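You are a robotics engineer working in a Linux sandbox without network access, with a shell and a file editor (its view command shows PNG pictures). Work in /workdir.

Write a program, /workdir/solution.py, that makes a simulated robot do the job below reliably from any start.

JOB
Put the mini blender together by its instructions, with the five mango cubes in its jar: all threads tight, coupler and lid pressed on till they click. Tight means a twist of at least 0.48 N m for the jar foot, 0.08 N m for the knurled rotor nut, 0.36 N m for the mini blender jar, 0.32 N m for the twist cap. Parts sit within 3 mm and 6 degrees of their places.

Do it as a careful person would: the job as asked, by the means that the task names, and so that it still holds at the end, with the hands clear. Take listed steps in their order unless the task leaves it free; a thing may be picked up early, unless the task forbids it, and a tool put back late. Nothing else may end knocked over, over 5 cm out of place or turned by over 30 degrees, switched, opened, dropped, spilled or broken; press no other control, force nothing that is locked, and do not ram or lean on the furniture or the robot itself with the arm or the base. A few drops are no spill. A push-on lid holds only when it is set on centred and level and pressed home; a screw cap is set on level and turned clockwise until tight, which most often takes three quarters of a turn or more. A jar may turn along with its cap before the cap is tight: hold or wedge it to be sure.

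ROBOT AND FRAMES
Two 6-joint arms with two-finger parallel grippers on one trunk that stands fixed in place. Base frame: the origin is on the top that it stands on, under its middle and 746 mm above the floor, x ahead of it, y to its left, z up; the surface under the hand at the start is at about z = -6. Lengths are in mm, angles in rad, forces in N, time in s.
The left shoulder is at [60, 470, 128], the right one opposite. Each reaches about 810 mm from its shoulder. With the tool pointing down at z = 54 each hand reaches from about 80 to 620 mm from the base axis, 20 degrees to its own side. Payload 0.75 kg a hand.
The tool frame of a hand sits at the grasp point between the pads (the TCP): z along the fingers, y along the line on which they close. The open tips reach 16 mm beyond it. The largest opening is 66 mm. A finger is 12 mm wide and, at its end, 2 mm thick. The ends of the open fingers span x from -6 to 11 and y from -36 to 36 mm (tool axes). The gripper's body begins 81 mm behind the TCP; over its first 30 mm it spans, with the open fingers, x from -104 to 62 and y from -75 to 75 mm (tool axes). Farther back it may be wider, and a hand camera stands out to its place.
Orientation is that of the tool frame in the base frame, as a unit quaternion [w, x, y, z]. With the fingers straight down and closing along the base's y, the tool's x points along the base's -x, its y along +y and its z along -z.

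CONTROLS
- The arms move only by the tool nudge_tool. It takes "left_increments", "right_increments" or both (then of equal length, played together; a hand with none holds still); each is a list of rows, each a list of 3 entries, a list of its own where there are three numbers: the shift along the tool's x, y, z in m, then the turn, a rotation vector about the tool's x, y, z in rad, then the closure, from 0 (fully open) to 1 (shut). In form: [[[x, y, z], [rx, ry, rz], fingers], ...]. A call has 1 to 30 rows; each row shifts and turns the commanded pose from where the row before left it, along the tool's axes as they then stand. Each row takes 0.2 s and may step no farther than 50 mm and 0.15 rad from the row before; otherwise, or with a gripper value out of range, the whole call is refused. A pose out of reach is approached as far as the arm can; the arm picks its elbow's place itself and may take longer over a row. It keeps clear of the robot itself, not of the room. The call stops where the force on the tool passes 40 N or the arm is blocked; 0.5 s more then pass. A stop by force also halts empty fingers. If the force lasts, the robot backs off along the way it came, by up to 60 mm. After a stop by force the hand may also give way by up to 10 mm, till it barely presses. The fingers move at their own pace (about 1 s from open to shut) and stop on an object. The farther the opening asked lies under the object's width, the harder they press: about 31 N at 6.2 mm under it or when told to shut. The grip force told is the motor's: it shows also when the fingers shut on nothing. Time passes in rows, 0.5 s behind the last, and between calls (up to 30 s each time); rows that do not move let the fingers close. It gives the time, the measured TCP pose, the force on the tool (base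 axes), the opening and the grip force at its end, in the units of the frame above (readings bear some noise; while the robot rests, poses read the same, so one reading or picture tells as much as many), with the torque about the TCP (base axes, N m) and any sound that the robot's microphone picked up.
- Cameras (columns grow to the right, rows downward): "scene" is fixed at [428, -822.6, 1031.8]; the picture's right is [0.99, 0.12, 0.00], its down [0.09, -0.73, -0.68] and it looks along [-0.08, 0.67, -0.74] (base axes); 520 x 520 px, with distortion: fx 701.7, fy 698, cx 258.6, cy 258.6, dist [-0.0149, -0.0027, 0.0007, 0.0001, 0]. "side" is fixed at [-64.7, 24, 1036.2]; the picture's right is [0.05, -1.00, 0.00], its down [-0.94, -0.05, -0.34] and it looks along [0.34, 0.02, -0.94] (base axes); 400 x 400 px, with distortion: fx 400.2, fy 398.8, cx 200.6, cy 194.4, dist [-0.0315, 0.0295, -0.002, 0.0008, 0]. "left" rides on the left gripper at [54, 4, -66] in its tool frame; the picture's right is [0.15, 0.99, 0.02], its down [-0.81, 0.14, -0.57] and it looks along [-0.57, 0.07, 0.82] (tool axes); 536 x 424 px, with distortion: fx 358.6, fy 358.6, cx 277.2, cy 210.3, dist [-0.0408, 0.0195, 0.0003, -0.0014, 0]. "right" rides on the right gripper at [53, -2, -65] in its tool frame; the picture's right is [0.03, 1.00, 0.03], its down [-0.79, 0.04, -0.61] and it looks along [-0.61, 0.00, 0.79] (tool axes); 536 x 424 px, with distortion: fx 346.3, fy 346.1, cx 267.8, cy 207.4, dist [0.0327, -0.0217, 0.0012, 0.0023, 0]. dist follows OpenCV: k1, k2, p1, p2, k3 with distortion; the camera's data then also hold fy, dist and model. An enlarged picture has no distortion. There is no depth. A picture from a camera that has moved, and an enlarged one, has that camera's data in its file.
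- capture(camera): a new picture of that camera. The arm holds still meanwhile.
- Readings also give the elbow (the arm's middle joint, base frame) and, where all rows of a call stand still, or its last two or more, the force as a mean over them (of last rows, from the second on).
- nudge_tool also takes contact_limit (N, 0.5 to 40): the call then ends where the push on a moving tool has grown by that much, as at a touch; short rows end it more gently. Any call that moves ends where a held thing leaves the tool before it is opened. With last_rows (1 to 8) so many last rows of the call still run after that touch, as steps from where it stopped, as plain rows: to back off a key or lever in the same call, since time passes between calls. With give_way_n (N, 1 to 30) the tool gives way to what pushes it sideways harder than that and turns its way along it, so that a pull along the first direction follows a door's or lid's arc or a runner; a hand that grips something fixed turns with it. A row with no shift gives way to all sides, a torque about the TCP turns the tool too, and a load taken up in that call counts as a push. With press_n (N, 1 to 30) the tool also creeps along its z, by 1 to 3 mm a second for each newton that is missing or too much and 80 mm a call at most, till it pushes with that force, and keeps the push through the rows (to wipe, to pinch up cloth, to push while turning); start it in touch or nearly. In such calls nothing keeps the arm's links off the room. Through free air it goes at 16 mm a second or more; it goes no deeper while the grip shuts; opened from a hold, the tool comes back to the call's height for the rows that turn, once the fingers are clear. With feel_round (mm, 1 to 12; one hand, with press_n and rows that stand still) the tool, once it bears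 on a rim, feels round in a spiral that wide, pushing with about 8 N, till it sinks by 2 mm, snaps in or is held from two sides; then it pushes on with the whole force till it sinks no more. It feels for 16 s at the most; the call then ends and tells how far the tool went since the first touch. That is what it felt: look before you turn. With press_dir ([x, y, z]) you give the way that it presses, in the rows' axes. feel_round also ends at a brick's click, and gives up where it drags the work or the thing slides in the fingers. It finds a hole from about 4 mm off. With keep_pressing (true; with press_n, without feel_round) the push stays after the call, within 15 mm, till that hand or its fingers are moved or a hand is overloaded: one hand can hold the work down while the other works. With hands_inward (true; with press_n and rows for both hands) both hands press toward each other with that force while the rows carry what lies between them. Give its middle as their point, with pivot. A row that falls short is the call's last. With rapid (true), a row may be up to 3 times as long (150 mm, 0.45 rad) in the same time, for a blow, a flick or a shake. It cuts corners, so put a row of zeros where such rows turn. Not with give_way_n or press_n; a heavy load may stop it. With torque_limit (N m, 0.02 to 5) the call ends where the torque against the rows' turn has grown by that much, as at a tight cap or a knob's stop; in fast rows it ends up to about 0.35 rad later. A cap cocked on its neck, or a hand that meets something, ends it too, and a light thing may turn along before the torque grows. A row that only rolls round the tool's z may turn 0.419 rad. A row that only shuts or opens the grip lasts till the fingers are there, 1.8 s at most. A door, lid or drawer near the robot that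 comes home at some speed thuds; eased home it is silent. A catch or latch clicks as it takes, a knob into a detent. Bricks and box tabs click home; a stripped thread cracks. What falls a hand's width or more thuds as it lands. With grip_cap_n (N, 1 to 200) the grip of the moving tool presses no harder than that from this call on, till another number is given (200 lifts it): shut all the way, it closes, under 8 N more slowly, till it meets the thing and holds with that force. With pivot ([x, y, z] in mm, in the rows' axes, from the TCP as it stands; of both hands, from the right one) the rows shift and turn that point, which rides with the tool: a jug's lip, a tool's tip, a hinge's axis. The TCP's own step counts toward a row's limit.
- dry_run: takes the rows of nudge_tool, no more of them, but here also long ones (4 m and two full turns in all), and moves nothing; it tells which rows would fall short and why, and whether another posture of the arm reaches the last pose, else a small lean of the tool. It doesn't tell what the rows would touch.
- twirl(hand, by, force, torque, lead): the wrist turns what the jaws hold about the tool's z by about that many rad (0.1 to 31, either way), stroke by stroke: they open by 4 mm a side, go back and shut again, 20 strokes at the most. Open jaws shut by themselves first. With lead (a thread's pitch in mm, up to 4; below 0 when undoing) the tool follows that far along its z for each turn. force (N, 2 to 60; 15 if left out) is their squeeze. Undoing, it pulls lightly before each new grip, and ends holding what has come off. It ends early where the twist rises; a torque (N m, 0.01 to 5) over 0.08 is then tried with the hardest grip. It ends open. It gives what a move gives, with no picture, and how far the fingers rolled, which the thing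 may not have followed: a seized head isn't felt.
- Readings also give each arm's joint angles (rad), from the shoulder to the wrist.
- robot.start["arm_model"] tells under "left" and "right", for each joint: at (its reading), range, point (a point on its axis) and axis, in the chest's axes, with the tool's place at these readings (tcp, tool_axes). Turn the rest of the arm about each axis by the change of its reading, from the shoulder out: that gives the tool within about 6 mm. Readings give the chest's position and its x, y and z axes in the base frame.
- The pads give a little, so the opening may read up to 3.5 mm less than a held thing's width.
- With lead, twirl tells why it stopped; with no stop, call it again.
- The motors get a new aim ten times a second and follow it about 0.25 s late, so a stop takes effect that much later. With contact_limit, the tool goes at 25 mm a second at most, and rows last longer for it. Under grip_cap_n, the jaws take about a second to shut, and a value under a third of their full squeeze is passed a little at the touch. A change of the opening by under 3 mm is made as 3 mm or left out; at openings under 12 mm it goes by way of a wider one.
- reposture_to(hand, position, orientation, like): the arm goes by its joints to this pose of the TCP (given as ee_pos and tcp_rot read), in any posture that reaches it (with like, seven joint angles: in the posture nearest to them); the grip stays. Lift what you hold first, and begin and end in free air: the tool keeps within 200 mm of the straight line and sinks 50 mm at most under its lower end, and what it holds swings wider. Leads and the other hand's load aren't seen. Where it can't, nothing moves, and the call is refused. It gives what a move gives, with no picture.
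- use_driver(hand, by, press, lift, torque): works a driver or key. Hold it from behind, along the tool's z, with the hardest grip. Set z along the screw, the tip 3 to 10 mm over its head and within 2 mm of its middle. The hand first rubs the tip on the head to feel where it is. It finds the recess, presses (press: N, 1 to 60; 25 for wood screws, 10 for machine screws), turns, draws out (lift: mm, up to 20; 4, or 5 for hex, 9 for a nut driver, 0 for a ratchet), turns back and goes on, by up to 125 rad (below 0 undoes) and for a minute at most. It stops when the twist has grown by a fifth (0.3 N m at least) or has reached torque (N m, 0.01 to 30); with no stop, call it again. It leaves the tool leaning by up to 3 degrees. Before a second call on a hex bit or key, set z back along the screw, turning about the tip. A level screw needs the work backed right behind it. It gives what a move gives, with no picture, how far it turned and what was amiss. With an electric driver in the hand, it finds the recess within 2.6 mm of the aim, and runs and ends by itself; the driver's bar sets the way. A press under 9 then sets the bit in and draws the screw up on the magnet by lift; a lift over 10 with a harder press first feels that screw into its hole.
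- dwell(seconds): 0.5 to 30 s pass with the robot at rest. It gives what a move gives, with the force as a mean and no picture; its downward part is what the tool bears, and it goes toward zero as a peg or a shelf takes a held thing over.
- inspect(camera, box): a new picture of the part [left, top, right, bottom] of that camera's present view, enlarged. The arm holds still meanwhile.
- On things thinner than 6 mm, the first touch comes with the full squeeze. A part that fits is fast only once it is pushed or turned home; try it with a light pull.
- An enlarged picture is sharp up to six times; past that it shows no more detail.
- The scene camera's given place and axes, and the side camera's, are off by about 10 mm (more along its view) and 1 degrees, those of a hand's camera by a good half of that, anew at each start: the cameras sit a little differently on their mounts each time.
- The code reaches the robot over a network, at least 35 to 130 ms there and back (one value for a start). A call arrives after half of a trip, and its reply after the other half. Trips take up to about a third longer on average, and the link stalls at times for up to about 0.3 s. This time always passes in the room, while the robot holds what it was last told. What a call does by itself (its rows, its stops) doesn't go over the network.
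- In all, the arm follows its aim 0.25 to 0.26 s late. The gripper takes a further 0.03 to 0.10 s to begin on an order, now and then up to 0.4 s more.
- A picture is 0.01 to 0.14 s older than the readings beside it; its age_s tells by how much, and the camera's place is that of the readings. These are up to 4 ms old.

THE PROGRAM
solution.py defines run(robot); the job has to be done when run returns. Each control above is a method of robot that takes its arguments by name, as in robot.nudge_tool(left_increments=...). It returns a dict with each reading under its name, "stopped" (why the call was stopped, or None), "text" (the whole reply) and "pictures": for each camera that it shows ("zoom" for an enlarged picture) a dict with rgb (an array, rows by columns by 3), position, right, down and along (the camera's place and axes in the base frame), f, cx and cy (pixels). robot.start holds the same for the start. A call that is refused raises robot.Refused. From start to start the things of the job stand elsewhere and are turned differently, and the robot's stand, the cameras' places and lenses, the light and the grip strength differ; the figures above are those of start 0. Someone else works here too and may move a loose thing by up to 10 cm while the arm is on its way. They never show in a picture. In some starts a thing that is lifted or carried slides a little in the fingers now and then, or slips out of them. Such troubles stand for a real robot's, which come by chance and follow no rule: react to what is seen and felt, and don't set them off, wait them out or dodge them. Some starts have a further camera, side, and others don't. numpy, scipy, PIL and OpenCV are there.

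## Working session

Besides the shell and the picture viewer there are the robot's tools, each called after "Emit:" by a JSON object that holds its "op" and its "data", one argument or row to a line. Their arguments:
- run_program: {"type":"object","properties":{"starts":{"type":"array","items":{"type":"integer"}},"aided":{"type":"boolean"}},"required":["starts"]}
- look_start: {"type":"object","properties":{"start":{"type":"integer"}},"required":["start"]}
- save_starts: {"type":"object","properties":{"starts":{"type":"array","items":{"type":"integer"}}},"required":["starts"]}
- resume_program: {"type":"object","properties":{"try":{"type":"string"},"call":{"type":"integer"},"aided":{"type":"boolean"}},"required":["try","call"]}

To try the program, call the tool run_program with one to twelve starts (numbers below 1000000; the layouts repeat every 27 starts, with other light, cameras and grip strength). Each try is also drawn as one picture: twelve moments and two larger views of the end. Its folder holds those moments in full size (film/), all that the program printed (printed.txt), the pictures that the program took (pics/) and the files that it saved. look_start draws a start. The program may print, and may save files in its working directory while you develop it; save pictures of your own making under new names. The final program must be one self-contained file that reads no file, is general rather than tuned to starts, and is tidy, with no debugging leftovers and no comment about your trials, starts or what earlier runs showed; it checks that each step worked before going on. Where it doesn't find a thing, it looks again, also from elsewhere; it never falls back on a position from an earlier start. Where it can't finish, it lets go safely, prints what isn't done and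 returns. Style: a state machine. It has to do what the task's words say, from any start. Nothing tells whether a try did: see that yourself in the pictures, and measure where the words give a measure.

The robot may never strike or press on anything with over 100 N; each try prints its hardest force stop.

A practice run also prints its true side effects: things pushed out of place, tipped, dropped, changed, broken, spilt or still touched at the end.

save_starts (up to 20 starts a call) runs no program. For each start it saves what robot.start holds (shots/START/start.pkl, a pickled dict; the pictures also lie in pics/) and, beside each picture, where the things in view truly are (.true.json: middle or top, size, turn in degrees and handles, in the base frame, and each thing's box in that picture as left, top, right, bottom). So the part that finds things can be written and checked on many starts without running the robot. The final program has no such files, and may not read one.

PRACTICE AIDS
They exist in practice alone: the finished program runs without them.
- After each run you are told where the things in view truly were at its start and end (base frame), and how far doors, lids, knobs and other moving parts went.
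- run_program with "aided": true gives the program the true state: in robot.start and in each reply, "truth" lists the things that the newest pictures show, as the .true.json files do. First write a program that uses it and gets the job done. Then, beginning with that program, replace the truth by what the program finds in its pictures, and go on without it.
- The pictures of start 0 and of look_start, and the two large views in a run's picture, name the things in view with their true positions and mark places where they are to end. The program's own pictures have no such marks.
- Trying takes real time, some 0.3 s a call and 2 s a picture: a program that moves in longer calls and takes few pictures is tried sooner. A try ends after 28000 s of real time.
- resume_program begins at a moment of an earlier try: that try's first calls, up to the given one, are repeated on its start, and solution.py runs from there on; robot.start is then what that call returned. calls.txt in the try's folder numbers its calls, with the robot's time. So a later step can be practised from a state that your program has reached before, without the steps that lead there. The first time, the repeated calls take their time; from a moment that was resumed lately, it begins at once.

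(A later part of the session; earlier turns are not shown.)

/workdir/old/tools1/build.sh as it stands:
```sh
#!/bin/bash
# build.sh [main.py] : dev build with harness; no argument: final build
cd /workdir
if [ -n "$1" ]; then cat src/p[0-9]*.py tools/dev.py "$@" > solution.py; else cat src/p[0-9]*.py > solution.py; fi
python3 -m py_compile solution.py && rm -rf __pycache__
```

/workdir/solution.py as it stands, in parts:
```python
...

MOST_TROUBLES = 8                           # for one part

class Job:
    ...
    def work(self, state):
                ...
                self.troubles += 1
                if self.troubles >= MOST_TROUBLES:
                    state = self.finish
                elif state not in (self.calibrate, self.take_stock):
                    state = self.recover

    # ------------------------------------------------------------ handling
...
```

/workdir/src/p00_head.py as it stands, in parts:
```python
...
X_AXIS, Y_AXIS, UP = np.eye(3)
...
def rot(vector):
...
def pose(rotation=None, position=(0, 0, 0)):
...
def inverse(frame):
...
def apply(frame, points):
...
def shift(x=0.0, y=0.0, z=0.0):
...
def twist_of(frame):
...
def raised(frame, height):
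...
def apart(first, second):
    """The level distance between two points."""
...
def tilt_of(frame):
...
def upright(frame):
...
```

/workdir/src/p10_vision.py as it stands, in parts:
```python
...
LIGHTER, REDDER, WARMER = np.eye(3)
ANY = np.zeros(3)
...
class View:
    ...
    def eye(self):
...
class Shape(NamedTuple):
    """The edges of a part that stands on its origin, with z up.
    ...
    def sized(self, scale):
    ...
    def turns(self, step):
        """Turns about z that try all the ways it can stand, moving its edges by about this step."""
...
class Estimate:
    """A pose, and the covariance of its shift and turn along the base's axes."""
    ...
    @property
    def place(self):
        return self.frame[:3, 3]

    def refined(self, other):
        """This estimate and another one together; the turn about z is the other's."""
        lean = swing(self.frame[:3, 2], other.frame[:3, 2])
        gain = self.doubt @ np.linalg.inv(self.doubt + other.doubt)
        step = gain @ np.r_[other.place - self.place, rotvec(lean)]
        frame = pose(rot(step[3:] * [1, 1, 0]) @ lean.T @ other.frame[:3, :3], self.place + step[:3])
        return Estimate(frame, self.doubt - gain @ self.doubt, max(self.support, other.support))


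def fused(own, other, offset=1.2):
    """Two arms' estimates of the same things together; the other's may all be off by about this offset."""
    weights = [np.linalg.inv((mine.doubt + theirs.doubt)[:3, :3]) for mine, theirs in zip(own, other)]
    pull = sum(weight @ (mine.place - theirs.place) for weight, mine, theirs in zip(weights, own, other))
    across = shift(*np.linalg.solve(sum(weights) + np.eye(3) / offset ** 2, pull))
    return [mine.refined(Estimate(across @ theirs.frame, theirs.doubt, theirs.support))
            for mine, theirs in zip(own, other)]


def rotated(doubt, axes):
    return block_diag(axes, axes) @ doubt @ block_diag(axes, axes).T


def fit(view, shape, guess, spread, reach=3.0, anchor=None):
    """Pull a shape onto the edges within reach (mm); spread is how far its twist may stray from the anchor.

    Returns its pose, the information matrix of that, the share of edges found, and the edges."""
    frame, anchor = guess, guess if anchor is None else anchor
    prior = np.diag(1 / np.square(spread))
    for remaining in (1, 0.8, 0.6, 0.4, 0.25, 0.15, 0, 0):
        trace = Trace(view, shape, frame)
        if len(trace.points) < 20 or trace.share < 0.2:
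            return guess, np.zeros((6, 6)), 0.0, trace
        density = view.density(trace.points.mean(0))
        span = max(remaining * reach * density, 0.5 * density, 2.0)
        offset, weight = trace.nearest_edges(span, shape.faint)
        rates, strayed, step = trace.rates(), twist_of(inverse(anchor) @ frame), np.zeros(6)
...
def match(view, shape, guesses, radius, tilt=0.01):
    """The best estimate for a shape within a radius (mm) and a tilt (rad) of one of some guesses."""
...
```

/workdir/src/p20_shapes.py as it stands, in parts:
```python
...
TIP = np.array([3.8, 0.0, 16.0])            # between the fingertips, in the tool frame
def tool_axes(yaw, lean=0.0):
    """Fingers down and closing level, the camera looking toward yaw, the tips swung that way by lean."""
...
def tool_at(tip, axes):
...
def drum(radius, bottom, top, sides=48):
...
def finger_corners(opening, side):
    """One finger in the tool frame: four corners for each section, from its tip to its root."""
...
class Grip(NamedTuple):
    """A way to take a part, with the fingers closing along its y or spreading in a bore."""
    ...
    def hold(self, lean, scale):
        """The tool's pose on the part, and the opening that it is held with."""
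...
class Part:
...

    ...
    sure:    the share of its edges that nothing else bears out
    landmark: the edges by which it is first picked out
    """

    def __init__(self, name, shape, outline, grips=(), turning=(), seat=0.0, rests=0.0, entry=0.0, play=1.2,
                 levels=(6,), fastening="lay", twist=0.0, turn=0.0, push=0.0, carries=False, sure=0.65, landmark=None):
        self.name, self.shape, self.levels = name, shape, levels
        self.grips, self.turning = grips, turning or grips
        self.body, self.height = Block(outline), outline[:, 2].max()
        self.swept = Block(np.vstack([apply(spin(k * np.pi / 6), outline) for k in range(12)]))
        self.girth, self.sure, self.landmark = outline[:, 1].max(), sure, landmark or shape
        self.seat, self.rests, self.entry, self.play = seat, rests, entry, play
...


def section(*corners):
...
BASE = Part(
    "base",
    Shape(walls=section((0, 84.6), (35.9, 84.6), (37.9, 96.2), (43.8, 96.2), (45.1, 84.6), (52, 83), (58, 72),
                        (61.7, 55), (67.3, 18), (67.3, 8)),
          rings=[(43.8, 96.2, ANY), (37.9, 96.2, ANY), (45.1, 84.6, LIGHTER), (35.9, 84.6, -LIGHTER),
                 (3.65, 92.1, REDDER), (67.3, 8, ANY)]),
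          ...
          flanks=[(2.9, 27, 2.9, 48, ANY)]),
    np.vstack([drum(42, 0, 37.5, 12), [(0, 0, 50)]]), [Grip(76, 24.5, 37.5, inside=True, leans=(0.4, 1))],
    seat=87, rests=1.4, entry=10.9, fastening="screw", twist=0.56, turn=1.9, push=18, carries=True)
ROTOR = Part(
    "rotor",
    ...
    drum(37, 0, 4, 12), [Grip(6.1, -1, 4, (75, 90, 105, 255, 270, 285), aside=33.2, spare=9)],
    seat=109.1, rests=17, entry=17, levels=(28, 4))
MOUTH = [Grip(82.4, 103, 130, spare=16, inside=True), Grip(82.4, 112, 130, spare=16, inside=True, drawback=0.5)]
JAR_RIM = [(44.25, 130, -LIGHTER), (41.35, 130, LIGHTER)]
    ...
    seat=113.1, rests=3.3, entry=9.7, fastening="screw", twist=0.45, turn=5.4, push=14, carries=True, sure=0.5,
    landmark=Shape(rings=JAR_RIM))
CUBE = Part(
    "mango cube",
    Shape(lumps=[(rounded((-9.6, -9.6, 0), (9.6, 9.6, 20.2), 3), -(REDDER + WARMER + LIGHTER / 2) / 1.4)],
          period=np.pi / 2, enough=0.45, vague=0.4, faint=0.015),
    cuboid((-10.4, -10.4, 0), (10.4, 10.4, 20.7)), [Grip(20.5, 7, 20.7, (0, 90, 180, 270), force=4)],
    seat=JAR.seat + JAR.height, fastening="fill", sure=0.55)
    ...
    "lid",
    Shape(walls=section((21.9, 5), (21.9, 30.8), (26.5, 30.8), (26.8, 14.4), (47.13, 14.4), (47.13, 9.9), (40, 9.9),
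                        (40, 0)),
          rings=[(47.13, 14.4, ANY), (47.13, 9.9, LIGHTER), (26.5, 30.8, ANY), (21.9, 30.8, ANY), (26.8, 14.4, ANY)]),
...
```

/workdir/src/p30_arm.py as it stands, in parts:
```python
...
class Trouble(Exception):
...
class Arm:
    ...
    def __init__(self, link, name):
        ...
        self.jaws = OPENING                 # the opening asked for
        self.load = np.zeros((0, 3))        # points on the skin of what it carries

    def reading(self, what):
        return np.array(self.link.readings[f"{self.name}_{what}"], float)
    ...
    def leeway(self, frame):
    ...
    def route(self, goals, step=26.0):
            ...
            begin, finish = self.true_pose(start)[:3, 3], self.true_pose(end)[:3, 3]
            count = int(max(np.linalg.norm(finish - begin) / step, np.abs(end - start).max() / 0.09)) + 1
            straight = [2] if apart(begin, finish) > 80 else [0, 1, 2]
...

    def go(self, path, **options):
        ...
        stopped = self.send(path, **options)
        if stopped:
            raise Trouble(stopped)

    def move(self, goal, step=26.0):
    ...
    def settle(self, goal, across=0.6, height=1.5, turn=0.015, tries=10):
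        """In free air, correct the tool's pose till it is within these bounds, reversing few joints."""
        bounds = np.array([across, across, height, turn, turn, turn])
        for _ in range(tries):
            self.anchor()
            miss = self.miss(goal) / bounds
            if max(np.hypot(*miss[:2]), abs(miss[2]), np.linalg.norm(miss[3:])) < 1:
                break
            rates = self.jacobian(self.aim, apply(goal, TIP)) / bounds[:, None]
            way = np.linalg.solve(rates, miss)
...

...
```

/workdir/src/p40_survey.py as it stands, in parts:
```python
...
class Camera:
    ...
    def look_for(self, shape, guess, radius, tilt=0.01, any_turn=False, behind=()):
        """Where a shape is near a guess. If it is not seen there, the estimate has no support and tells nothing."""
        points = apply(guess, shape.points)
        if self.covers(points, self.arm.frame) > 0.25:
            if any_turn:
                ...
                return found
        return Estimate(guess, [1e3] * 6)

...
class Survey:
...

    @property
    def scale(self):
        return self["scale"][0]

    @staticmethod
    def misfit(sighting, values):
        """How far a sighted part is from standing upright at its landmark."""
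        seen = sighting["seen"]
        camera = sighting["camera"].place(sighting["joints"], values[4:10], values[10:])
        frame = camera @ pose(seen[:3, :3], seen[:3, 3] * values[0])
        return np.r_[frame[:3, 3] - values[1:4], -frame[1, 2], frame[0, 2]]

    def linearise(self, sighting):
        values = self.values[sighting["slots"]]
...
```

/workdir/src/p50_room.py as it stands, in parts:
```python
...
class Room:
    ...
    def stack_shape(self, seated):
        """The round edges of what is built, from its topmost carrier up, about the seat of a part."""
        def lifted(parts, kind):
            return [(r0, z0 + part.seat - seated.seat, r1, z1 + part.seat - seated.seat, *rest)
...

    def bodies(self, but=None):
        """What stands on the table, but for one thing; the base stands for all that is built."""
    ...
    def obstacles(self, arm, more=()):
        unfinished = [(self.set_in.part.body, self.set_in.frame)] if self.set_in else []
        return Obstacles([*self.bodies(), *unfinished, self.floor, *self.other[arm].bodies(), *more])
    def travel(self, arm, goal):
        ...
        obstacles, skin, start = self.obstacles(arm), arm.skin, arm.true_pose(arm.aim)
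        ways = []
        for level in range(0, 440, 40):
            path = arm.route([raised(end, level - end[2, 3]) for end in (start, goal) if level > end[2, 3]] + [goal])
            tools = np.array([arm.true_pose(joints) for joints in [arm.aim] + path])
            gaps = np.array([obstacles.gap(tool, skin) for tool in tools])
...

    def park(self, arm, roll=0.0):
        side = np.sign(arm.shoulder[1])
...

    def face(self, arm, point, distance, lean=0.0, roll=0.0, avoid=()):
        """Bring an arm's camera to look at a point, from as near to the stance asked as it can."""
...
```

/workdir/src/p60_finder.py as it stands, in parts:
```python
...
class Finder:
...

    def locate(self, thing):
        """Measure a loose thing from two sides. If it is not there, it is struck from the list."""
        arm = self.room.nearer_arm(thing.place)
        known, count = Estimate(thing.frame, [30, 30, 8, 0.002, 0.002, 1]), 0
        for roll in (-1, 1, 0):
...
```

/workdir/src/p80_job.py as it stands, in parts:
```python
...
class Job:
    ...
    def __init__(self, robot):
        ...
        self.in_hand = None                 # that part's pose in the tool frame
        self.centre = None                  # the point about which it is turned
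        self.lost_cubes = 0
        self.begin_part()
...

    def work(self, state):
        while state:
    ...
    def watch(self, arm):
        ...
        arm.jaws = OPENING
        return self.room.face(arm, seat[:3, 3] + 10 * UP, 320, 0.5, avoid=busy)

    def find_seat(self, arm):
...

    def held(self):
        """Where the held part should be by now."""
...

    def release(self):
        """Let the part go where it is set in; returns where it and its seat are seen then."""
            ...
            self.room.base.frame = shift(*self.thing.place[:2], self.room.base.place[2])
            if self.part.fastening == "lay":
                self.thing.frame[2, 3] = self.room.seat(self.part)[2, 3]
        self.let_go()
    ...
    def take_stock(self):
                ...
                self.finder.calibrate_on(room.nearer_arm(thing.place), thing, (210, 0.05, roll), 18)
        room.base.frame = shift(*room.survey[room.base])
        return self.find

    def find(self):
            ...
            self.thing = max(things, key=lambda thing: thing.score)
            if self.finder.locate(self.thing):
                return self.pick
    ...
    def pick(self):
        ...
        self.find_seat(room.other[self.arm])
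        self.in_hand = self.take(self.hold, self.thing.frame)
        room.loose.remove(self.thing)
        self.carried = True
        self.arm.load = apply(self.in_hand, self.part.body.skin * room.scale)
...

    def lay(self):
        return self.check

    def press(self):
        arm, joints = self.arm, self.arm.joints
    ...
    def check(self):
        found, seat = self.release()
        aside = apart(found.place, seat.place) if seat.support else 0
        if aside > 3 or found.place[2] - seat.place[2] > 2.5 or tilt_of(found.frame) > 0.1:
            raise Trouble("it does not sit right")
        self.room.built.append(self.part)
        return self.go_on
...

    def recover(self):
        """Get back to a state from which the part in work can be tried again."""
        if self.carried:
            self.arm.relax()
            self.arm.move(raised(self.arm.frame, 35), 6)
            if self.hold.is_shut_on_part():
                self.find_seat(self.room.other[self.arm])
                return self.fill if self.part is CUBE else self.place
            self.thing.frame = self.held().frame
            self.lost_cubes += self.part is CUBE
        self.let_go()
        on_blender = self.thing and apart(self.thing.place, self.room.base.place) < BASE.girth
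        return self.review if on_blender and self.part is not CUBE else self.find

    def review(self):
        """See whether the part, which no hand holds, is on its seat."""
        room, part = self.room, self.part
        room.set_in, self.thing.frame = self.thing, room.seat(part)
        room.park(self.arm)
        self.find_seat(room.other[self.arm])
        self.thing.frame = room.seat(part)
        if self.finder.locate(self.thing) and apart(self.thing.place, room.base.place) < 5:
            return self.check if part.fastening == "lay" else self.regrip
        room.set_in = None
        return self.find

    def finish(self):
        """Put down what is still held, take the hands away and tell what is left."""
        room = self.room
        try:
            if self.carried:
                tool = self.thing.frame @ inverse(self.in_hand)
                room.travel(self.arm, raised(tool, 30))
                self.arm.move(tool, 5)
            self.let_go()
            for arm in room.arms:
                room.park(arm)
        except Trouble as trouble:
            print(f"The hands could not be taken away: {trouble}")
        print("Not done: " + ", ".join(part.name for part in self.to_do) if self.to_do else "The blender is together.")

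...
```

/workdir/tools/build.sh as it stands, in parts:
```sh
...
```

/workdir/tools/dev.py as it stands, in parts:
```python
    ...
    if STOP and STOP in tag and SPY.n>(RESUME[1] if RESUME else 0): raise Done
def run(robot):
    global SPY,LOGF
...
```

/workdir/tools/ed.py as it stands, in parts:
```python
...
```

```bash
cd /workdir && for r in runs/051_*; do echo -n "${r#runs/051_}: "; grep "seat at" $r/dev.txt | sed -E 's/.*seat at \[([^]]*)\].*/\1/' | awk '{printf "%s ",$3}' | cut -c1-150; done
```

```text
start0: -5.2 -4.9 -5.1 -5.4 -5.3 -4. -5.6 -5.3 -5.4 -5.7 -5.7 -5.6 -7. 
start1: -1.6 -1.5 -1.8 -2. -2.1 -1.1 -1.8 -1.8 -1.8 -1.8 -1.8 -1.9 -1.9 -1.9 
start11: 0.1 0.2 0.2 -0.5 -0.4 -0.6 -0.3 -0.2 -0.4 -0.6 -0.5 -0.7 -19.7 -12.1 -5.4 -5.4 -5.4 -5.4 -5.4 
start15: -4.7 -4.9 -5. -5.1 -4.6 -4.4 -3.7 -4.8 -4.9 -5.9 -5. -4.8 -5.5 
start17: -8.1 -8.3 -8.1 -8.6 -8.2 -8.4 -9.1 -8.4 -8.2 -8.4 -8.2 -8.1 -8.3 -10.7 -12.3 -11.3 -12.4 -10.8 -12.2 -10. 
start2: -0.3 -0.7 -0.4 -0.2 -0.1 -0.1 -0. 0. -0. 
start21: -2.2 -3.1 -2.8 -3.2 -3. -3.5 -2.7 -2.3 -2.2 -2.4 -2.7 -2.5 -1.8 -1.8 
start23: 0. 0. 0.1 -0.1 -0.3 -0.2 6.3 4.4 
start4: -2.2 -2.4 -2.1 -2.1 -2.7 -2.8 -2.5 -2.6 -1.9 -2.3 -2. -2.1 -2.2 -3.7 
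start5: -3. -3.3 -3.1 -3.5 -3.3 -3.9 -3.4 -3.1 -3.3 -4.3 -3.6 -3.6 -0.1 -22. -22. -22. -22. -22. -22. 
start8: -1.7 -1.4 -1.5 -1.5 -1.8 -2.2 -1.8 
start9: 1.3 0.9 1. 0.7 0.4 1.4 0.8 0.9 1. 0.9 0.8 0.8 -0.8 
```

```bash
cd /workdir && python3 - <<'E'
exec(open('/workdir/tools/ed.py').read())
between('p40','        points = apply(guess, shape.points)\n        if self.covers','            #D seen','''        points, guesses = apply(guess, shape.points), [guess]
        if self.covers(points, self.arm.frame) > 0.25:
            if any_turn:
                points = apply(guess, drum(shape.radius, 0, shape.points[:, 2].max()))
                guesses = [guess @ turn for turn in shape.turns(max(3, radius / 4))]
            view = self.look(points, radius + 3, behind)
            found = match(view, shape, guesses, radius, tilt)
''')
# --- estimates
sub('p10','''    def refined(self, other):
''','''    def agrees(self, other):
        """Whether another estimate may be of the same place."""
        between = other.place - self.place
        return between @ np.linalg.solve((self.doubt + other.doubt)[:3, :3] + np.eye(3), between) < 14

    def refined(self, other):
''')
# --- shapes
sub('p20','''    landmark: the edges by which it is first picked out
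''','''    landmark: the edges by which it is first picked out, if others
    built_in: those that it shows on the blender, if others
''')
sub('p20','''levels=(6,), fastening="lay", twist=0.0, turn=0.0, push=0.0, carries=False, sure=0.65, landmark=None):
        self.name, self.shape, self.levels = name, shape, levels
''','''levels=(6,), fastening="lay", twist=0.0, turn=0.0, push=0.0, carries=False, sure=0.65,
                 landmark=None, built_in=None):
        self.name, self.shape, self.landmark, self.built_in = name, shape, landmark or shape, built_in or shape
''')
sub('p20','''self.girth, self.sure, self.landmark = outline[:, 1].max(), sure, landmark or shape''','''self.girth, self.sure, self.levels = outline[:, 1].max(), sure, levels''')
sub('p20','''[(0, 0, 50)]]), [Grip(76, 24.5, 37.5, inside=True, leans=(0.4, 1))],
''','''[(0, 0, 50)]]),
    [Grip(4.3, 25, 37.5, aside=side * 39) for side in (1, -1)], [Grip(76, 24.5, 37.5, inside=True, leans=(0.4, 1))],
''')
sub('p20','''seat=109.1, rests=17, entry=17, levels''','''seat=109.1, entry=15.4, levels''')
sub('p20','''    landmark=Shape(rings=JAR_RIM))
''','''    landmark=Shape(rings=JAR_RIM),
    built_in=Shape(walls=section((0, 50), (41, 50), (41, 30), (39.5, 11.4)),     # the filling, on the foot and collar
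                   rings=JAR_RIM + [(41.1, 11.4, ANY), (40.5, -9.1, ANY), (43.8, -16.9, ANY), (45.1, -28.5, LIGHTER)],
                   flanks=[(42.2, 40, 44.25, 128, ANY), (40.5, -9.1, 41.1, 11.4, LIGHTER)]))
''')
sub('p20','''    Shape(walls=section((21.9, 5), (21.9, 30.8), (26.5, 30.8), (26.8, 14.4), (47.13, 14.4), (47.13, 9.9), (40, 9.9),
                        (40, 0)),''','''    Shape(walls=section((0, 5), (21.9, 5), (21.9, 30.8), (26.5, 30.8), (26.8, 14.4), (47.13, 14.4), (47.13, 9.9),
                        (40, 9.9), (40, 0)),''')
# --- arm
sub('p30','''        self.load = np.zeros((0, 3))        # points on the skin of what it carries
''','''        self.load = np.zeros((0, 3))        # points on the skin of what it carries
        self.ran_into_something = False
''')
sub('p30','''        if stopped:
            raise Trouble(stopped)
''','''        self.ran_into_something = bool(stopped)
        if stopped:
            raise Trouble(stopped)
''')
sub('p30','''        bounds = np.array([across, across, height, turn, turn, turn])
        for _ in range(tries):
            self.anchor()
            miss = self.miss(goal) / bounds
            if max(np.hypot(*miss[:2]), abs(miss[2]), np.linalg.norm(miss[3:])) < 1:
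                break
''','''        bounds, distances = np.array([across, across, height, turn, turn, turn]), []
        for _ in range(tries):
            self.anchor()
            miss = self.miss(goal) / bounds
            if max(np.hypot(*miss[:2]), abs(miss[2]), np.linalg.norm(miss[3:])) < 1:
                break
            distances.append(np.linalg.norm(self.miss(goal)[:3]))
            if len(distances) > 2 and min(distances[-2:]) > max(3.5, distances[-3] / 2):
                self.ran_into_something = True
                raise Trouble("the hand met something")
''')
# --- room
between('p50','        def lifted(parts, kind):','    def bodies(self','''        def lifted(shapes, kind):
            return [(r0, z0 + rise, r1, z1 + rise, *rest)
                    for shape, rise in shapes for r0, z0, r1, z1, *rest in getattr(shape, kind)]

        shapes = [(part.built_in, part.seat - seated.seat) for part in self.built]
        shown = shapes[max(k for k, part in enumerate(self.built) if part.carries):]
        if self.set_in:
            shapes.append((self.set_in.part.shape, self.set_in.part.seat - seated.seat))
        rings = [(r, z + rise, look) for shape, rise in shown for r, z, look in shape.rings]
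        return Shape(lifted(shapes, "walls"), rings, lifted(shown, "flanks"), enough=0.42, scale=self.scale)

''')
sub('p50','[(self.set_in.part.body, self.set_in.frame)]','[(self.set_in.part.swept, self.set_in.frame)]')
between('p50','        ways = []\n','            tools = np.array','''        ways = []
        for detour, level in product(([], [self.parked(arm)]), range(0, 440, 40)):
            path = arm.route([raised(via, max(level - via[2, 3], 0)) for via in (start, *detour, goal)] + [goal])
''')
between('p50','    def park(self, arm','    def face(self','''    @staticmethod
    def parked(arm, roll=0.0):
        side = np.sign(arm.shoulder[1])
        return tool_at(arm.shoulder + [250, -70 * side, 170], tool_axes(roll - 0.3 * side))

    def park(self, arm, roll=0.0):
        self.travel(arm, self.parked(arm, roll))

''')
sub('p30','''count = int(max(np.linalg.norm(finish - begin) / step, np.abs(end - start).max() / 0.09)) + 1''','''count = int(max(np.linalg.norm(finish - begin) / step, np.abs(end - start).max() / 0.09) + 0.999)''')
sub('p60','''    def locate(self, thing):
        """Measure a loose thing from two sides. If it is not there, it is struck from the list."""
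        arm = self.room.nearer_arm(thing.place)
''','''    def locate(self, arm, thing):
        """Measure a loose thing from two sides. If it is not there, it is struck from the list."""
''')
E
grep -n "route(" src/*.py | grep -v dev0
```

```text
src/p30_arm.py:176:    def route(self, goals, step=26.0):
src/p30_arm.py:198:        self.go(self.route([goal], step))
src/p50_room.py:92:            path = arm.route([raised(via, max(level - via[2, 3], 0)) for via in (start, *detour, goal)] + [goal])
src/p80_job.py:154:        stopped = arm.send(arm.route(tools), press=self.part.push, at=self.centre, **options)
```

```bash
cd /workdir && python3 - <<'E'
exec(open('/workdir/tools/ed.py').read())
sub('p80','''        return self.room.face(arm, seat[:3, 3] + 10 * UP, 320, 0.5, avoid=busy)
''','''        distance, lean = [(320, 0.5), (280, 0.8), (350, 0.3)][self.troubles % 3]
        return self.room.face(arm, seat[:3, 3] + 10 * UP, distance, lean, avoid=busy)
''')
between('p80','    def held(self):','    def release(self):','''    def held(self, slip=1.0):
        """Where the held part should be by now, give or take some slip."""
        tool = self.arm.frame
        frame, lever = tool @ self.in_hand, np.eye(6)
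        lever[:3, 3:] = np.cross(np.eye(3), frame[:3, 3] - apply(tool, TIP)).T
        doubt = np.diag([2 * slip, 0.5, 2 * slip, 0.02, 0.05 * slip, 0.03]) ** 2
        return Estimate(frame, lever @ rotated(doubt, tool[:3, :3]) @ lever.T)

    def measure(self, expected, radius=6):
        """Where the part and its seat are, by both cameras."""
        room, height = self.room, self.part.seat * self.room.scale
        shape, stack = self.part.shape.sized(room.scale), room.stack_shape(self.part)
        seat = Estimate(shift(*room.base.place[:2], room.table + height), [4, 4, 1, 0.006, 0.006, 0.1])

        def seen_by(camera):
            part = camera.look_for(shape, expected.frame, radius, 0.08, behind=[(stack, seat.frame)])
            under = camera.look_for(stack, seat.frame, radius + 4, behind=[(shape, expected.frame)])
            return part, under if seat.agrees(under) else unseen(seat.frame)

        own, other = seen_by(room.cameras[self.arm]), seen_by(room.cameras[room.other[self.arm]])
        part, seat = fused([expected.refined(own[0]), seat.refined(own[1])], other)
        part.support = (own[0].support + other[0].support) / 2
        room.base.frame = shift(*seat.place - height * UP)
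        #D measured(self, expected, own, other, part, seat)
        return part, seat

    def has_slid(self):
        """Search for a part that may have slid and swung in the fingers, and note its new pose."""
        room, part, expected = self.room, self.part, self.held(slip=5)
        shape, tip = part.shape.sized(room.scale), self.arm.frame @ shift(*TIP)
        swings = sorted(np.arange(-0.6, 0.6, 5 / (part.height + part.girth + 20)), key=abs)
        guesses = [tip @ pose(rot(angle * Y_AXIS)) @ inverse(tip) @ expected.frame for angle in swings]
        points = np.vstack([apply(guess, shape.points) for guess in guesses])
        views = [camera.look(points, 15, [(room.stack_shape(part), room.seat(part))])
                 for camera in room.cameras.values()]
        options = [expected.frame] + [expected.refined(match(view, shape, guesses, 14, 0.05)).frame for view in views]
        fits = [[match(view, shape, [option], 4, 0.02) for view in views] for option in options]
        supports = np.array([[found.support for found in pair] for pair in fits])
        best = supports.sum(1).argmax()
        #D log('  slid?', supports.round(2).tolist(), [twist_of(inverse(tip) @ o @ inverse(options[0]) @ tip).round(2) for o in options[1:]])
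        if (supports[best] - supports[0]).sum() < 0.1 or supports[best].max() < shape.enough:
            return False
        for found in fits[best]:
            expected = expected.refined(found) if found.support > shape.enough else expected
        self.in_hand = inverse(self.arm.frame) @ expected.frame
        return True

    def measure_held(self):
        """Bring the held part's pose in the hand up to date; returns its offset from its seat."""
        if not self.hold.is_shut_on_part():
            raise Trouble("it is no longer in the fingers")
        found, seat = self.measure(self.held())
        if found.support < self.part.sure and self.has_slid():
            found, seat = self.measure(self.held())
        if not seat.support or not found.support:
            raise Trouble("it is not seen over its seat")
        self.in_hand = inverse(self.arm.frame) @ found.frame
        return found.place - seat.place

    def above(self, height):
        """The tool's pose with the held part at a height over its seat."""
        return raised(self.room.seat(self.part) @ self.on_seat @ inverse(self.in_hand), height * self.room.scale)

''')
sub('p80','''        self.centre = None                  # the point about which it is turned
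''','''        self.on_seat = None                 # the turn with which it is set on its seat
        self.centre = None                  # the point about which it is screwed
''')
sub('p80','''        room.base.frame = shift(*room.survey[room.base])
        return self.find''','''        room.base.frame = shift(*room.survey[room.base])
        room.table = room.base.place[2]
        return self.find''')
sub('p80','if self.finder.locate(self.thing):','if self.finder.locate(room.nearer_arm(self.thing.place), self.thing):')
between('p80','    def place(self):','    def lay(self):','''    def place(self):
        """Line the held part up over its seat, with the fingertips clear of that too."""
        arm, part = self.arm, self.part
        self.hold.tool = inverse(self.in_hand)
        self.on_seat = self.planner.for_placing(self.hold)
        self.room.travel(arm, self.above(part.entry + 20 + part.height / 8))
        self.measure_held()
        for _ in range(4):
            lowest = apply(inverse(self.in_hand), finger_corners(0, 1))[:, 2].min(initial=0)
            tool = self.above(part.entry + 4 - lowest)
            if arm.leeway(tool) < -0.06:
                raise Trouble("the arm cannot hold it level there")
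            arm.move(tool, 5)
            arm.settle(tool, 0.6 * part.play)
            aside = np.hypot(*self.measure_held()[:2])
            if aside < part.play and tilt_of(self.held().frame) < 0.06:
                break
        if aside > 2 * part.play:
            raise Trouble("it does not line up")
        return self.check if part.fastening == "drop" else self.lower

    def lower(self):
        """Lower the held part till it bears on its seat."""
        room, arm, part = self.room, self.arm, self.part
        self.link.heard = ""
        for height in np.arange(part.rests - 5, part.entry + 2, 5)[::-1]:
            arm.move(self.above(height), 2)
            reached = -arm.miss(self.above(0))[2] / room.scale
            #D log('  lower', round(height, 1), 'reached', round(reached, 1), arm.miss(self.above(0))[:2].round(1), truly(part).split(' yaw')[0])
            if reached > height + 7:
                break
        offset = self.measure_held()
        if np.hypot(*offset[:2]) > 2 * part.play or offset[2] > (part.rests + part.entry) / 2 + 0.5:
            raise Trouble("it does not go in")
        self.carried, room.set_in, self.thing.frame = False, self.thing, upright(self.held().frame)
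        return self.fastening if self.hold.turns else self.regrip

''')
sub('p80','''    def lay(self):
        return self.check

''','')
sub('p80','''        self.in_hand = self.take(self.hold, self.thing.frame)
        return getattr(self, self.part.fastening)
''','''        self.in_hand = self.take(self.hold, self.thing.frame)
        return self.fastening
''')
sub('p80','''    def work(self, state):''','''    @property
    def fastening(self):
        return {"press": self.press, "screw": self.screw}.get(self.part.fastening, self.check)

    def work(self, state):''')
sub('p80','''            if self.part.fastening == "lay":
                self.thing''','''            if self.part.fastening in ("lay", "drop"):
                self.thing''')
sub('p20','''seat=109.1, entry=15.4, levels''','''seat=109.1, entry=15.4, fastening="drop", levels''')
between('p80','        aside = apart(found.place, seat.place) if','            raise Trouble("it does not sit','''        aside = apart(found.place, seat.place) if seat.support else 0
        amiss = max(aside / 3, abs(found.place[2] - seat.place[2]) / 2.7, tilt_of(found.frame) / 0.1)
        if amiss > (2 if self.part.fastening == "press" else 1):       # a click tells more than a picture
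''')
between('p80','    def recover(self):','def run(robot):','''    def recover(self):
        """Get back to a state from which the part in work can be tried again."""
        for arm in self.room.arms:
            at_part = any(hold.arm is arm for hold in self.engaged)
            if self.carried if at_part else arm.ran_into_something:
                arm.relax()
                arm.move(raised(arm.frame, 35), 6)
        if self.carried:
            if self.hold.is_shut_on_part():
                self.find_seat(self.room.other[self.arm])
                return self.put_back if self.troubles % 4 == 0 else self.fill if self.part is CUBE else self.place
            self.thing.frame = self.held().frame
            self.lost_cubes += self.part is CUBE
        self.let_go()
        on_blender = self.thing and apart(self.thing.place, self.room.base.place) < BASE.girth
        return self.review if on_blender and self.part is not CUBE else self.find

    def review(self):
        """See whether the part, which no hand holds, is on its seat."""
        room, part = self.room, self.part
        room.set_in, self.thing.frame = self.thing, room.seat(part)
        room.park(self.arm)
        self.find_seat(room.other[self.arm])
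        self.thing.frame = room.seat(part)
        is_there = self.finder.locate(self.arm, self.thing)
        if is_there and apart(self.thing.place, room.base.place) < 5:
            return self.check if self.fastening == self.check else self.regrip
        room.set_in = None
        room.loose += [self.thing] * is_there
        return self.pick if is_there else self.find

    def put_back(self):
        """Set the carried part down where it was taken."""
        tool = self.thing.frame @ inverse(self.in_hand)
        self.room.travel(self.arm, raised(tool, 30))
        self.arm.move(tool, 5)
        self.let_go()
        self.room.loose.append(self.thing)
        return self.find

    def finish(self):
        """Put down what is still held, take the hands away and tell what is left."""
        try:
            if self.carried:
                self.put_back()
            self.let_go()
            for arm in self.room.arms:
                self.room.park(arm)
        except Trouble as trouble:
            print(f"The hands could not be taken away: {trouble}")
        print("Not done: " + ", ".join(part.name for part in self.to_do) if self.to_do else "The blender is together.")


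''')
sub('p10','''def fused(own''','''def unseen(guess):
    """An estimate that tells nothing."""
    return Estimate(guess, [1e3] * 6)


def fused(own''')
sub('p40','return Estimate(guess, [1e3] * 6)','return unseen(guess)')
E
tools/build.sh && cat tools/plan.py && python3 tools/plan.py "range(27)" 2>&1 | cut -c1-260 | tail -30
```

```text
# offline planner check on saved starts
exec(open('/workdir/tools/lib.py').read())
def room_of(s):
    start=pickle.load(open(f'/workdir/shots/{s}/start.pkl','rb'))
    room=Room(Link(types.SimpleNamespace(start=start))); T=truth(s); T=T if isinstance(T,list) else [x for v in T.values() for x in (v if isinstance(v,list) else [v])]
    inv={v:k for k,v in TRUE.items()}
    things=[Thing(inv[t['name']],true_frame(t)) for t in T if t['name'] in inv]
    b=[t for t in things if t.part is BASE][0]; b.frame=shift(*b.place)
    room.base=b; room.built=[BASE]; room.table=b.place[2]; room.loose=[t for t in things if t is not b]
    room.survey.values[0]=SC[s%27]; room.floor=TRAYS,shift(z=room.table); room.fixtures.append((LEAFLET,b.frame))
    return room
if __name__=='__main__':
  for s in eval(sys.argv[1]):
    room=room_of(s); P=Planner(room); out=[]
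    for part in STEPS:
        th=[t for t in room.loose if t.part is part]
        if not th: out.append(part.name[:3]+' ?'); continue
        try:
            h=P.for_picking(th[0]); part is CUBE or P.for_placing(h); room.loose.remove(th[0])
            txt=f'{part.name.split()[-1][:4]} {h.arm.name[0]}{h.lean:.1f}'+'*'*part.grips.index(h.grip)
            if part.turn:
                txt+=f'/{P.strokes(h,room.seat(part),part.entry+4).max()*5}'
                g=P.for_turning(part,room.seat(part),part.turn); txt+=f'>{g.arm.name[0]}{g.lean:.1f}/{P.strokes(g,room.seat(part))[0]*5}'
            if part is CAP:
                for hh,F in ((h,room.seat(part)@P.for_placing(h)),(g,room.seat(part))):
                    hh.arm.aim=hh.arm.joints_for(F@hh.tool); room.other[hh.arm].bodies=lambda:[(TRAYS,np.eye(4))]
                    tools=P.stroke(hh.arm,F[:3,3],part.turn); st=P.for_steadying(LID,hh,tools)
                    room.other[hh.arm].bodies=lambda:[(b,room.seat(LID)@st.tool) for b in fingers(53)+HAND_BODY]
                    hh.arm.jaws=0; room.arms[0].link.readings[hh.arm.name+'_opening']=hh.opening
                    txt+=f' [{st.lean:.1f} {len(P.stroke(hh.arm,F[:3,3],part.turn))*5}]'
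            if part is CUBE:
                g=P.for_filling(h.arm,h.opening+6); txt+=f'>{g.lean:.1f}'+'*'*MOUTH.index(g.grip)
            if part not in (COUPLER,ROTOR,RING): out.append(txt.replace('cube ','').replace('0.','.'))
        except Trouble as t: out.append(f'!!{part.name}:{t}')
        if part is not CUBE: room.built.append(part)
    print(s,' '.join(out),flush=True)
0 foot l.0*/160>l.4/140 nut l.1/180>l.1/180 jar r-.7/30>l.6/130 r.0>.8* r.0>.8* r.0>.8* r.0>.8* r.0>.8* lid r.8 cap r.9/55>l.6/105 [-1.1 55] [-1.3 105]
1 foot l.0*/335>l.4/220 nut r.6/115>l.0/335 jar r-.5/35>l.0/335 r.0>.6 l.0>.0 r.0>.6 r.0>.6 r.0>.6 lid r.6 cap r.8/85>l.1/140 [-1.3 85] [-1.3 105]
2 foot l.0/160>l.4/150 nut r.7/140>l.1/185 jar r-.4/25>l.6/135 r-.2>.5 l.0>.3 r.0>.5 r.0>.5 r.0>.5 lid r-.6 cap r.8/90>l.6/115 [-1.1 90] [-1.3 105]
3 foot l.0/155>l.4/155 nut r.0/335>r.0/335 jar r.0*/45>r.6/150 r-.1>.3 r.0>.3 r.0>.3 l.0>.3 r-.1>.3 lid r-.3 cap r.6/130>l.8/130 [-1.3 105] [-1.3 105]
4 foot l.0/200>l.4/165 nut r.7/135>l.0/335 jar r-.5/35>l.5/150 r-.1>.6 r.0>.6 l.0>.2 r.0>.6 r.0>.6 lid r-.6 cap r.8/85>l.5/120 [-1.3 85] [-1.1 105]
5 foot l.0/335>l.4/180 nut r.6/120>l.0/335 jar r-.5/35>l.4/160 l.0>.2 r.0>.6 r.0>.6 r.0>.6 r.0>.6 lid r-.6 cap r.8/80>l.4/120 [-1.1 80] [-1.1 105]
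6 foot l.0*/335>l.4/180 nut l.0/335>l.0/335 jar r-.3/45>l.3/160 r.0>.4 r.0>.4 r.0>.4 r.0>.4 r.0>.4 lid r-.4 cap r.8/120>l.4/130 [-1.1 105] [-1.1 105]
7 foot l.0/170>l.4/165 nut l.0/335>l.0/335 jar r-.1/95>r.4/145 r.0>.2 r.0>.2 r.0>.2 r.0>.2 r.0>.2 lid r-.2 cap r.5/130>l.7/130 [-1.1 105] [-1.3 105]
8 foot l.0/125>l.4/145 nut r.4/270>r-.1/340 jar r.0/160>r.0/330 r.0>.1 l.0>.4 r-.3>.1 r.0>.1 r.0>.1 lid r-.1 cap r.3/140>l1.0/135 [-1.3 105] [-1.1 105]
9 foot l.0/65>l.4/135 nut r.0/330>r.0/330 jar r.0/50>r.6/150 l.0>.5 r.0>.3 r.0>.3 r.0>.3 r.0>.3 lid r-.3 cap r.6/130>l1.0/125 [-1.3 105] [-1.1 105]
10 foot l.0/160>l.4/150 nut l.1/180>l.1/180 jar r-.4/35>l.6/135 r.0>.5 r.0>.5 r.0>.5 r.0>.5 r.0>.5 lid r.5 cap r.8/100>l.6/115 [-1.3 100] [-1.3 105]
11 foot l.0/125>l.4/140 nut l.4/155>l.4/155 jar r-.3/40>l.6/120 r.2>.4 r.0>.4 r.0>.4 r.0>.4 r.0>.4 lid r-.4 cap r.8/120>l.7/115 [-1.3 105] [-1.3 105]
12 foot l.0/165>l.4/160 nut l.1/195>r.0/335 jar r.0/95>r.4/145 r-.1>.2 r.0>.2 r-.1>.2 r.0>.2 r.0>.2 lid r-.2 cap r.5*/125>l.8/135 [-1.3 105] [-1.3 105]
13 foot l.0*/190>l.4/165 nut r.4/165>l.0/335 jar r-.2/30>l.6/155 r.0>.4 r.0>.4 l.0>.3 r.0>.4 r.0>.4 lid r.4 cap r.7*/120>l.6/125 [-1.1 80] [-1.3 105]
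14 foot l.0/180>l.4/165 nut r.1/185>l.0/335 jar r-.2/55>l.6/145 l.0>.3 r.0>.3 r.0>.3 r.0>.3 r-.1>.3 lid r-.3 cap r.8*/130>l.7/130 [-1.1 75] [-1.3 105]
15 foot l.0/35>r.4/135 nut r.0/335>r.0/335 jar r.0/15>r.6/145 l.0>.5 r.0>.3 r.0>.3 r.0>.3 r-.1>.3 lid r-.3 cap r.5/110>l1.0/125 [-1.3 105] [-1.1 105]
16 foot l.0/170>l.4/160 nut r.1/195>l.0/335 jar r-.2*/60>l.6/140 l.0>.3 r.0>.3 r-.3>.3 r.0>.3 r.0>.3 lid r.3 cap r.7/125>l.7/130 [-1.3 105] [-1.3 105]
17 foot l.0*/335>l.4/185 nut r.7/120>l.0/330 jar r-.5/30>l.2/180 r.0>.6 r.0>.6 l.0>.1 r.0>.6 r.0>.6 lid r.6 cap r.9/90>l.4/130 [-1.1 90] [-1.1 105]
18 foot l.0*/335>l.4/190 nut r.4/135>l.0/330 jar r-.3/30>l.2/180 r.0>.4 l.0>.1 r.0>.4 r.0>.4 r.0>.4 lid r-.5 cap r.7/100>l.3/125 [-1.3 95] [-1.3 105]
19 foot l.0/165>l.4/145 nut l.1/190>l.1/190 jar r-.5/30>l.6/135 r.0>.6 r.0>.6 r.0>.6 r.0>.6 r.0>.6 lid r-.6 cap r.7/60>l.7/120 [-.9 60] [-1.3 105]
20 foot l.0/190>l.4/160 nut l.0/335>l.0/335 jar r-.4*/25>l.5/145 r.0>.5 r.0>.5 r.0>.5 r.0>.5 r.0>.5 lid r.6 cap r.8*/95>l.5/115 [-1.3 95] [-1.1 105]
21 foot l.0/135>l.4/135 nut r.5/95>l.3/150 jar r-.5/30>l.6/120 l.0>.4 r.0>.6 r.0>.6 r.0>.6 r.0>.6 lid r.6 cap r.7/55>l.7/110 [-1.1 55] [-1.3 105]
22 foot l.0*/175>l.4/160 nut r.3/165>l.0/335 jar r-.2/35>l.6/145 r.0>.4 r.0>.4 r.0>.4 l.0>.3 r-.1>.4 lid r.4 cap r.7/115>l.6/125 [-1.3 105] [-1.1 105]
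23 foot l.0*/150>l.4/145 nut r.6/140>l.3/165 jar r-.4/35>l.6/125 r.0>.5 r-.1>.5 l.0>.4 r.0>.5 r-.2>.5 lid r.5 cap r.8*/100>l.7/115 [-1.3 95] [-1.3 105]
24 foot l.0/160>l.4/150 nut r.5/145>l.1/180 jar r-.3/15>l.6/130 r.0>.5 l.0>.3 r.0>.5 r.0>.5 r.0>.5 lid r.5 cap r.7/95>l.7/120 [-1.3 100] [-1.3 105]
25 foot l.0/210>l.4/170 nut r.7/135>l.0/335 jar r-.4*/15>l.5/155 r.0>.6 l.0>.2 r.0>.6 r.0>.6 r.0>.6 lid r.6 cap r.8/90>l.5/120 [-1.3 90] [-1.1 105]
26 foot l.0/335>l.4/190 nut l.0/330>l.0/330 jar r-.4/35>l.1/170 r.0>.5 r.0>.5 r.0>.5 r.0>.5 r.0>.5 lid r.5 cap r.8/105>l.3/125 [-1.3 95] [-1.3 105]
```

```bash
cd /workdir && python3 - <<'E'
exec(open('/workdir/tools/ed.py').read())
sub('p80','''                if self.troubles >= MOST_TROUBLES:
                    state = self.finish
                elif state not in (self.calibrate, self.take_stock):
                    state = self.recover
''','''                state = state if state in (self.calibrate, self.take_stock) else self.recover
            if state and self.troubles >= MOST_TROUBLES:
                state = self.finish
''')
sub('p80','MOST_TROUBLES = 8 ','MOST_TROUBLES = 10')
sub('p80','''                raise Trouble("the arm cannot hold it level there")
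''','''                return self.put_back
''')
sub('p80','''        self.room.loose.append(self.thing)
        return self.find
''','''        self.room.loose.append(self.thing)
        self.troubles += 1
        return self.find
''')
E
tools/build.sh; python3 -m pyflakes solution.py 2>/dev/null | head
```

```text
(no output)
```

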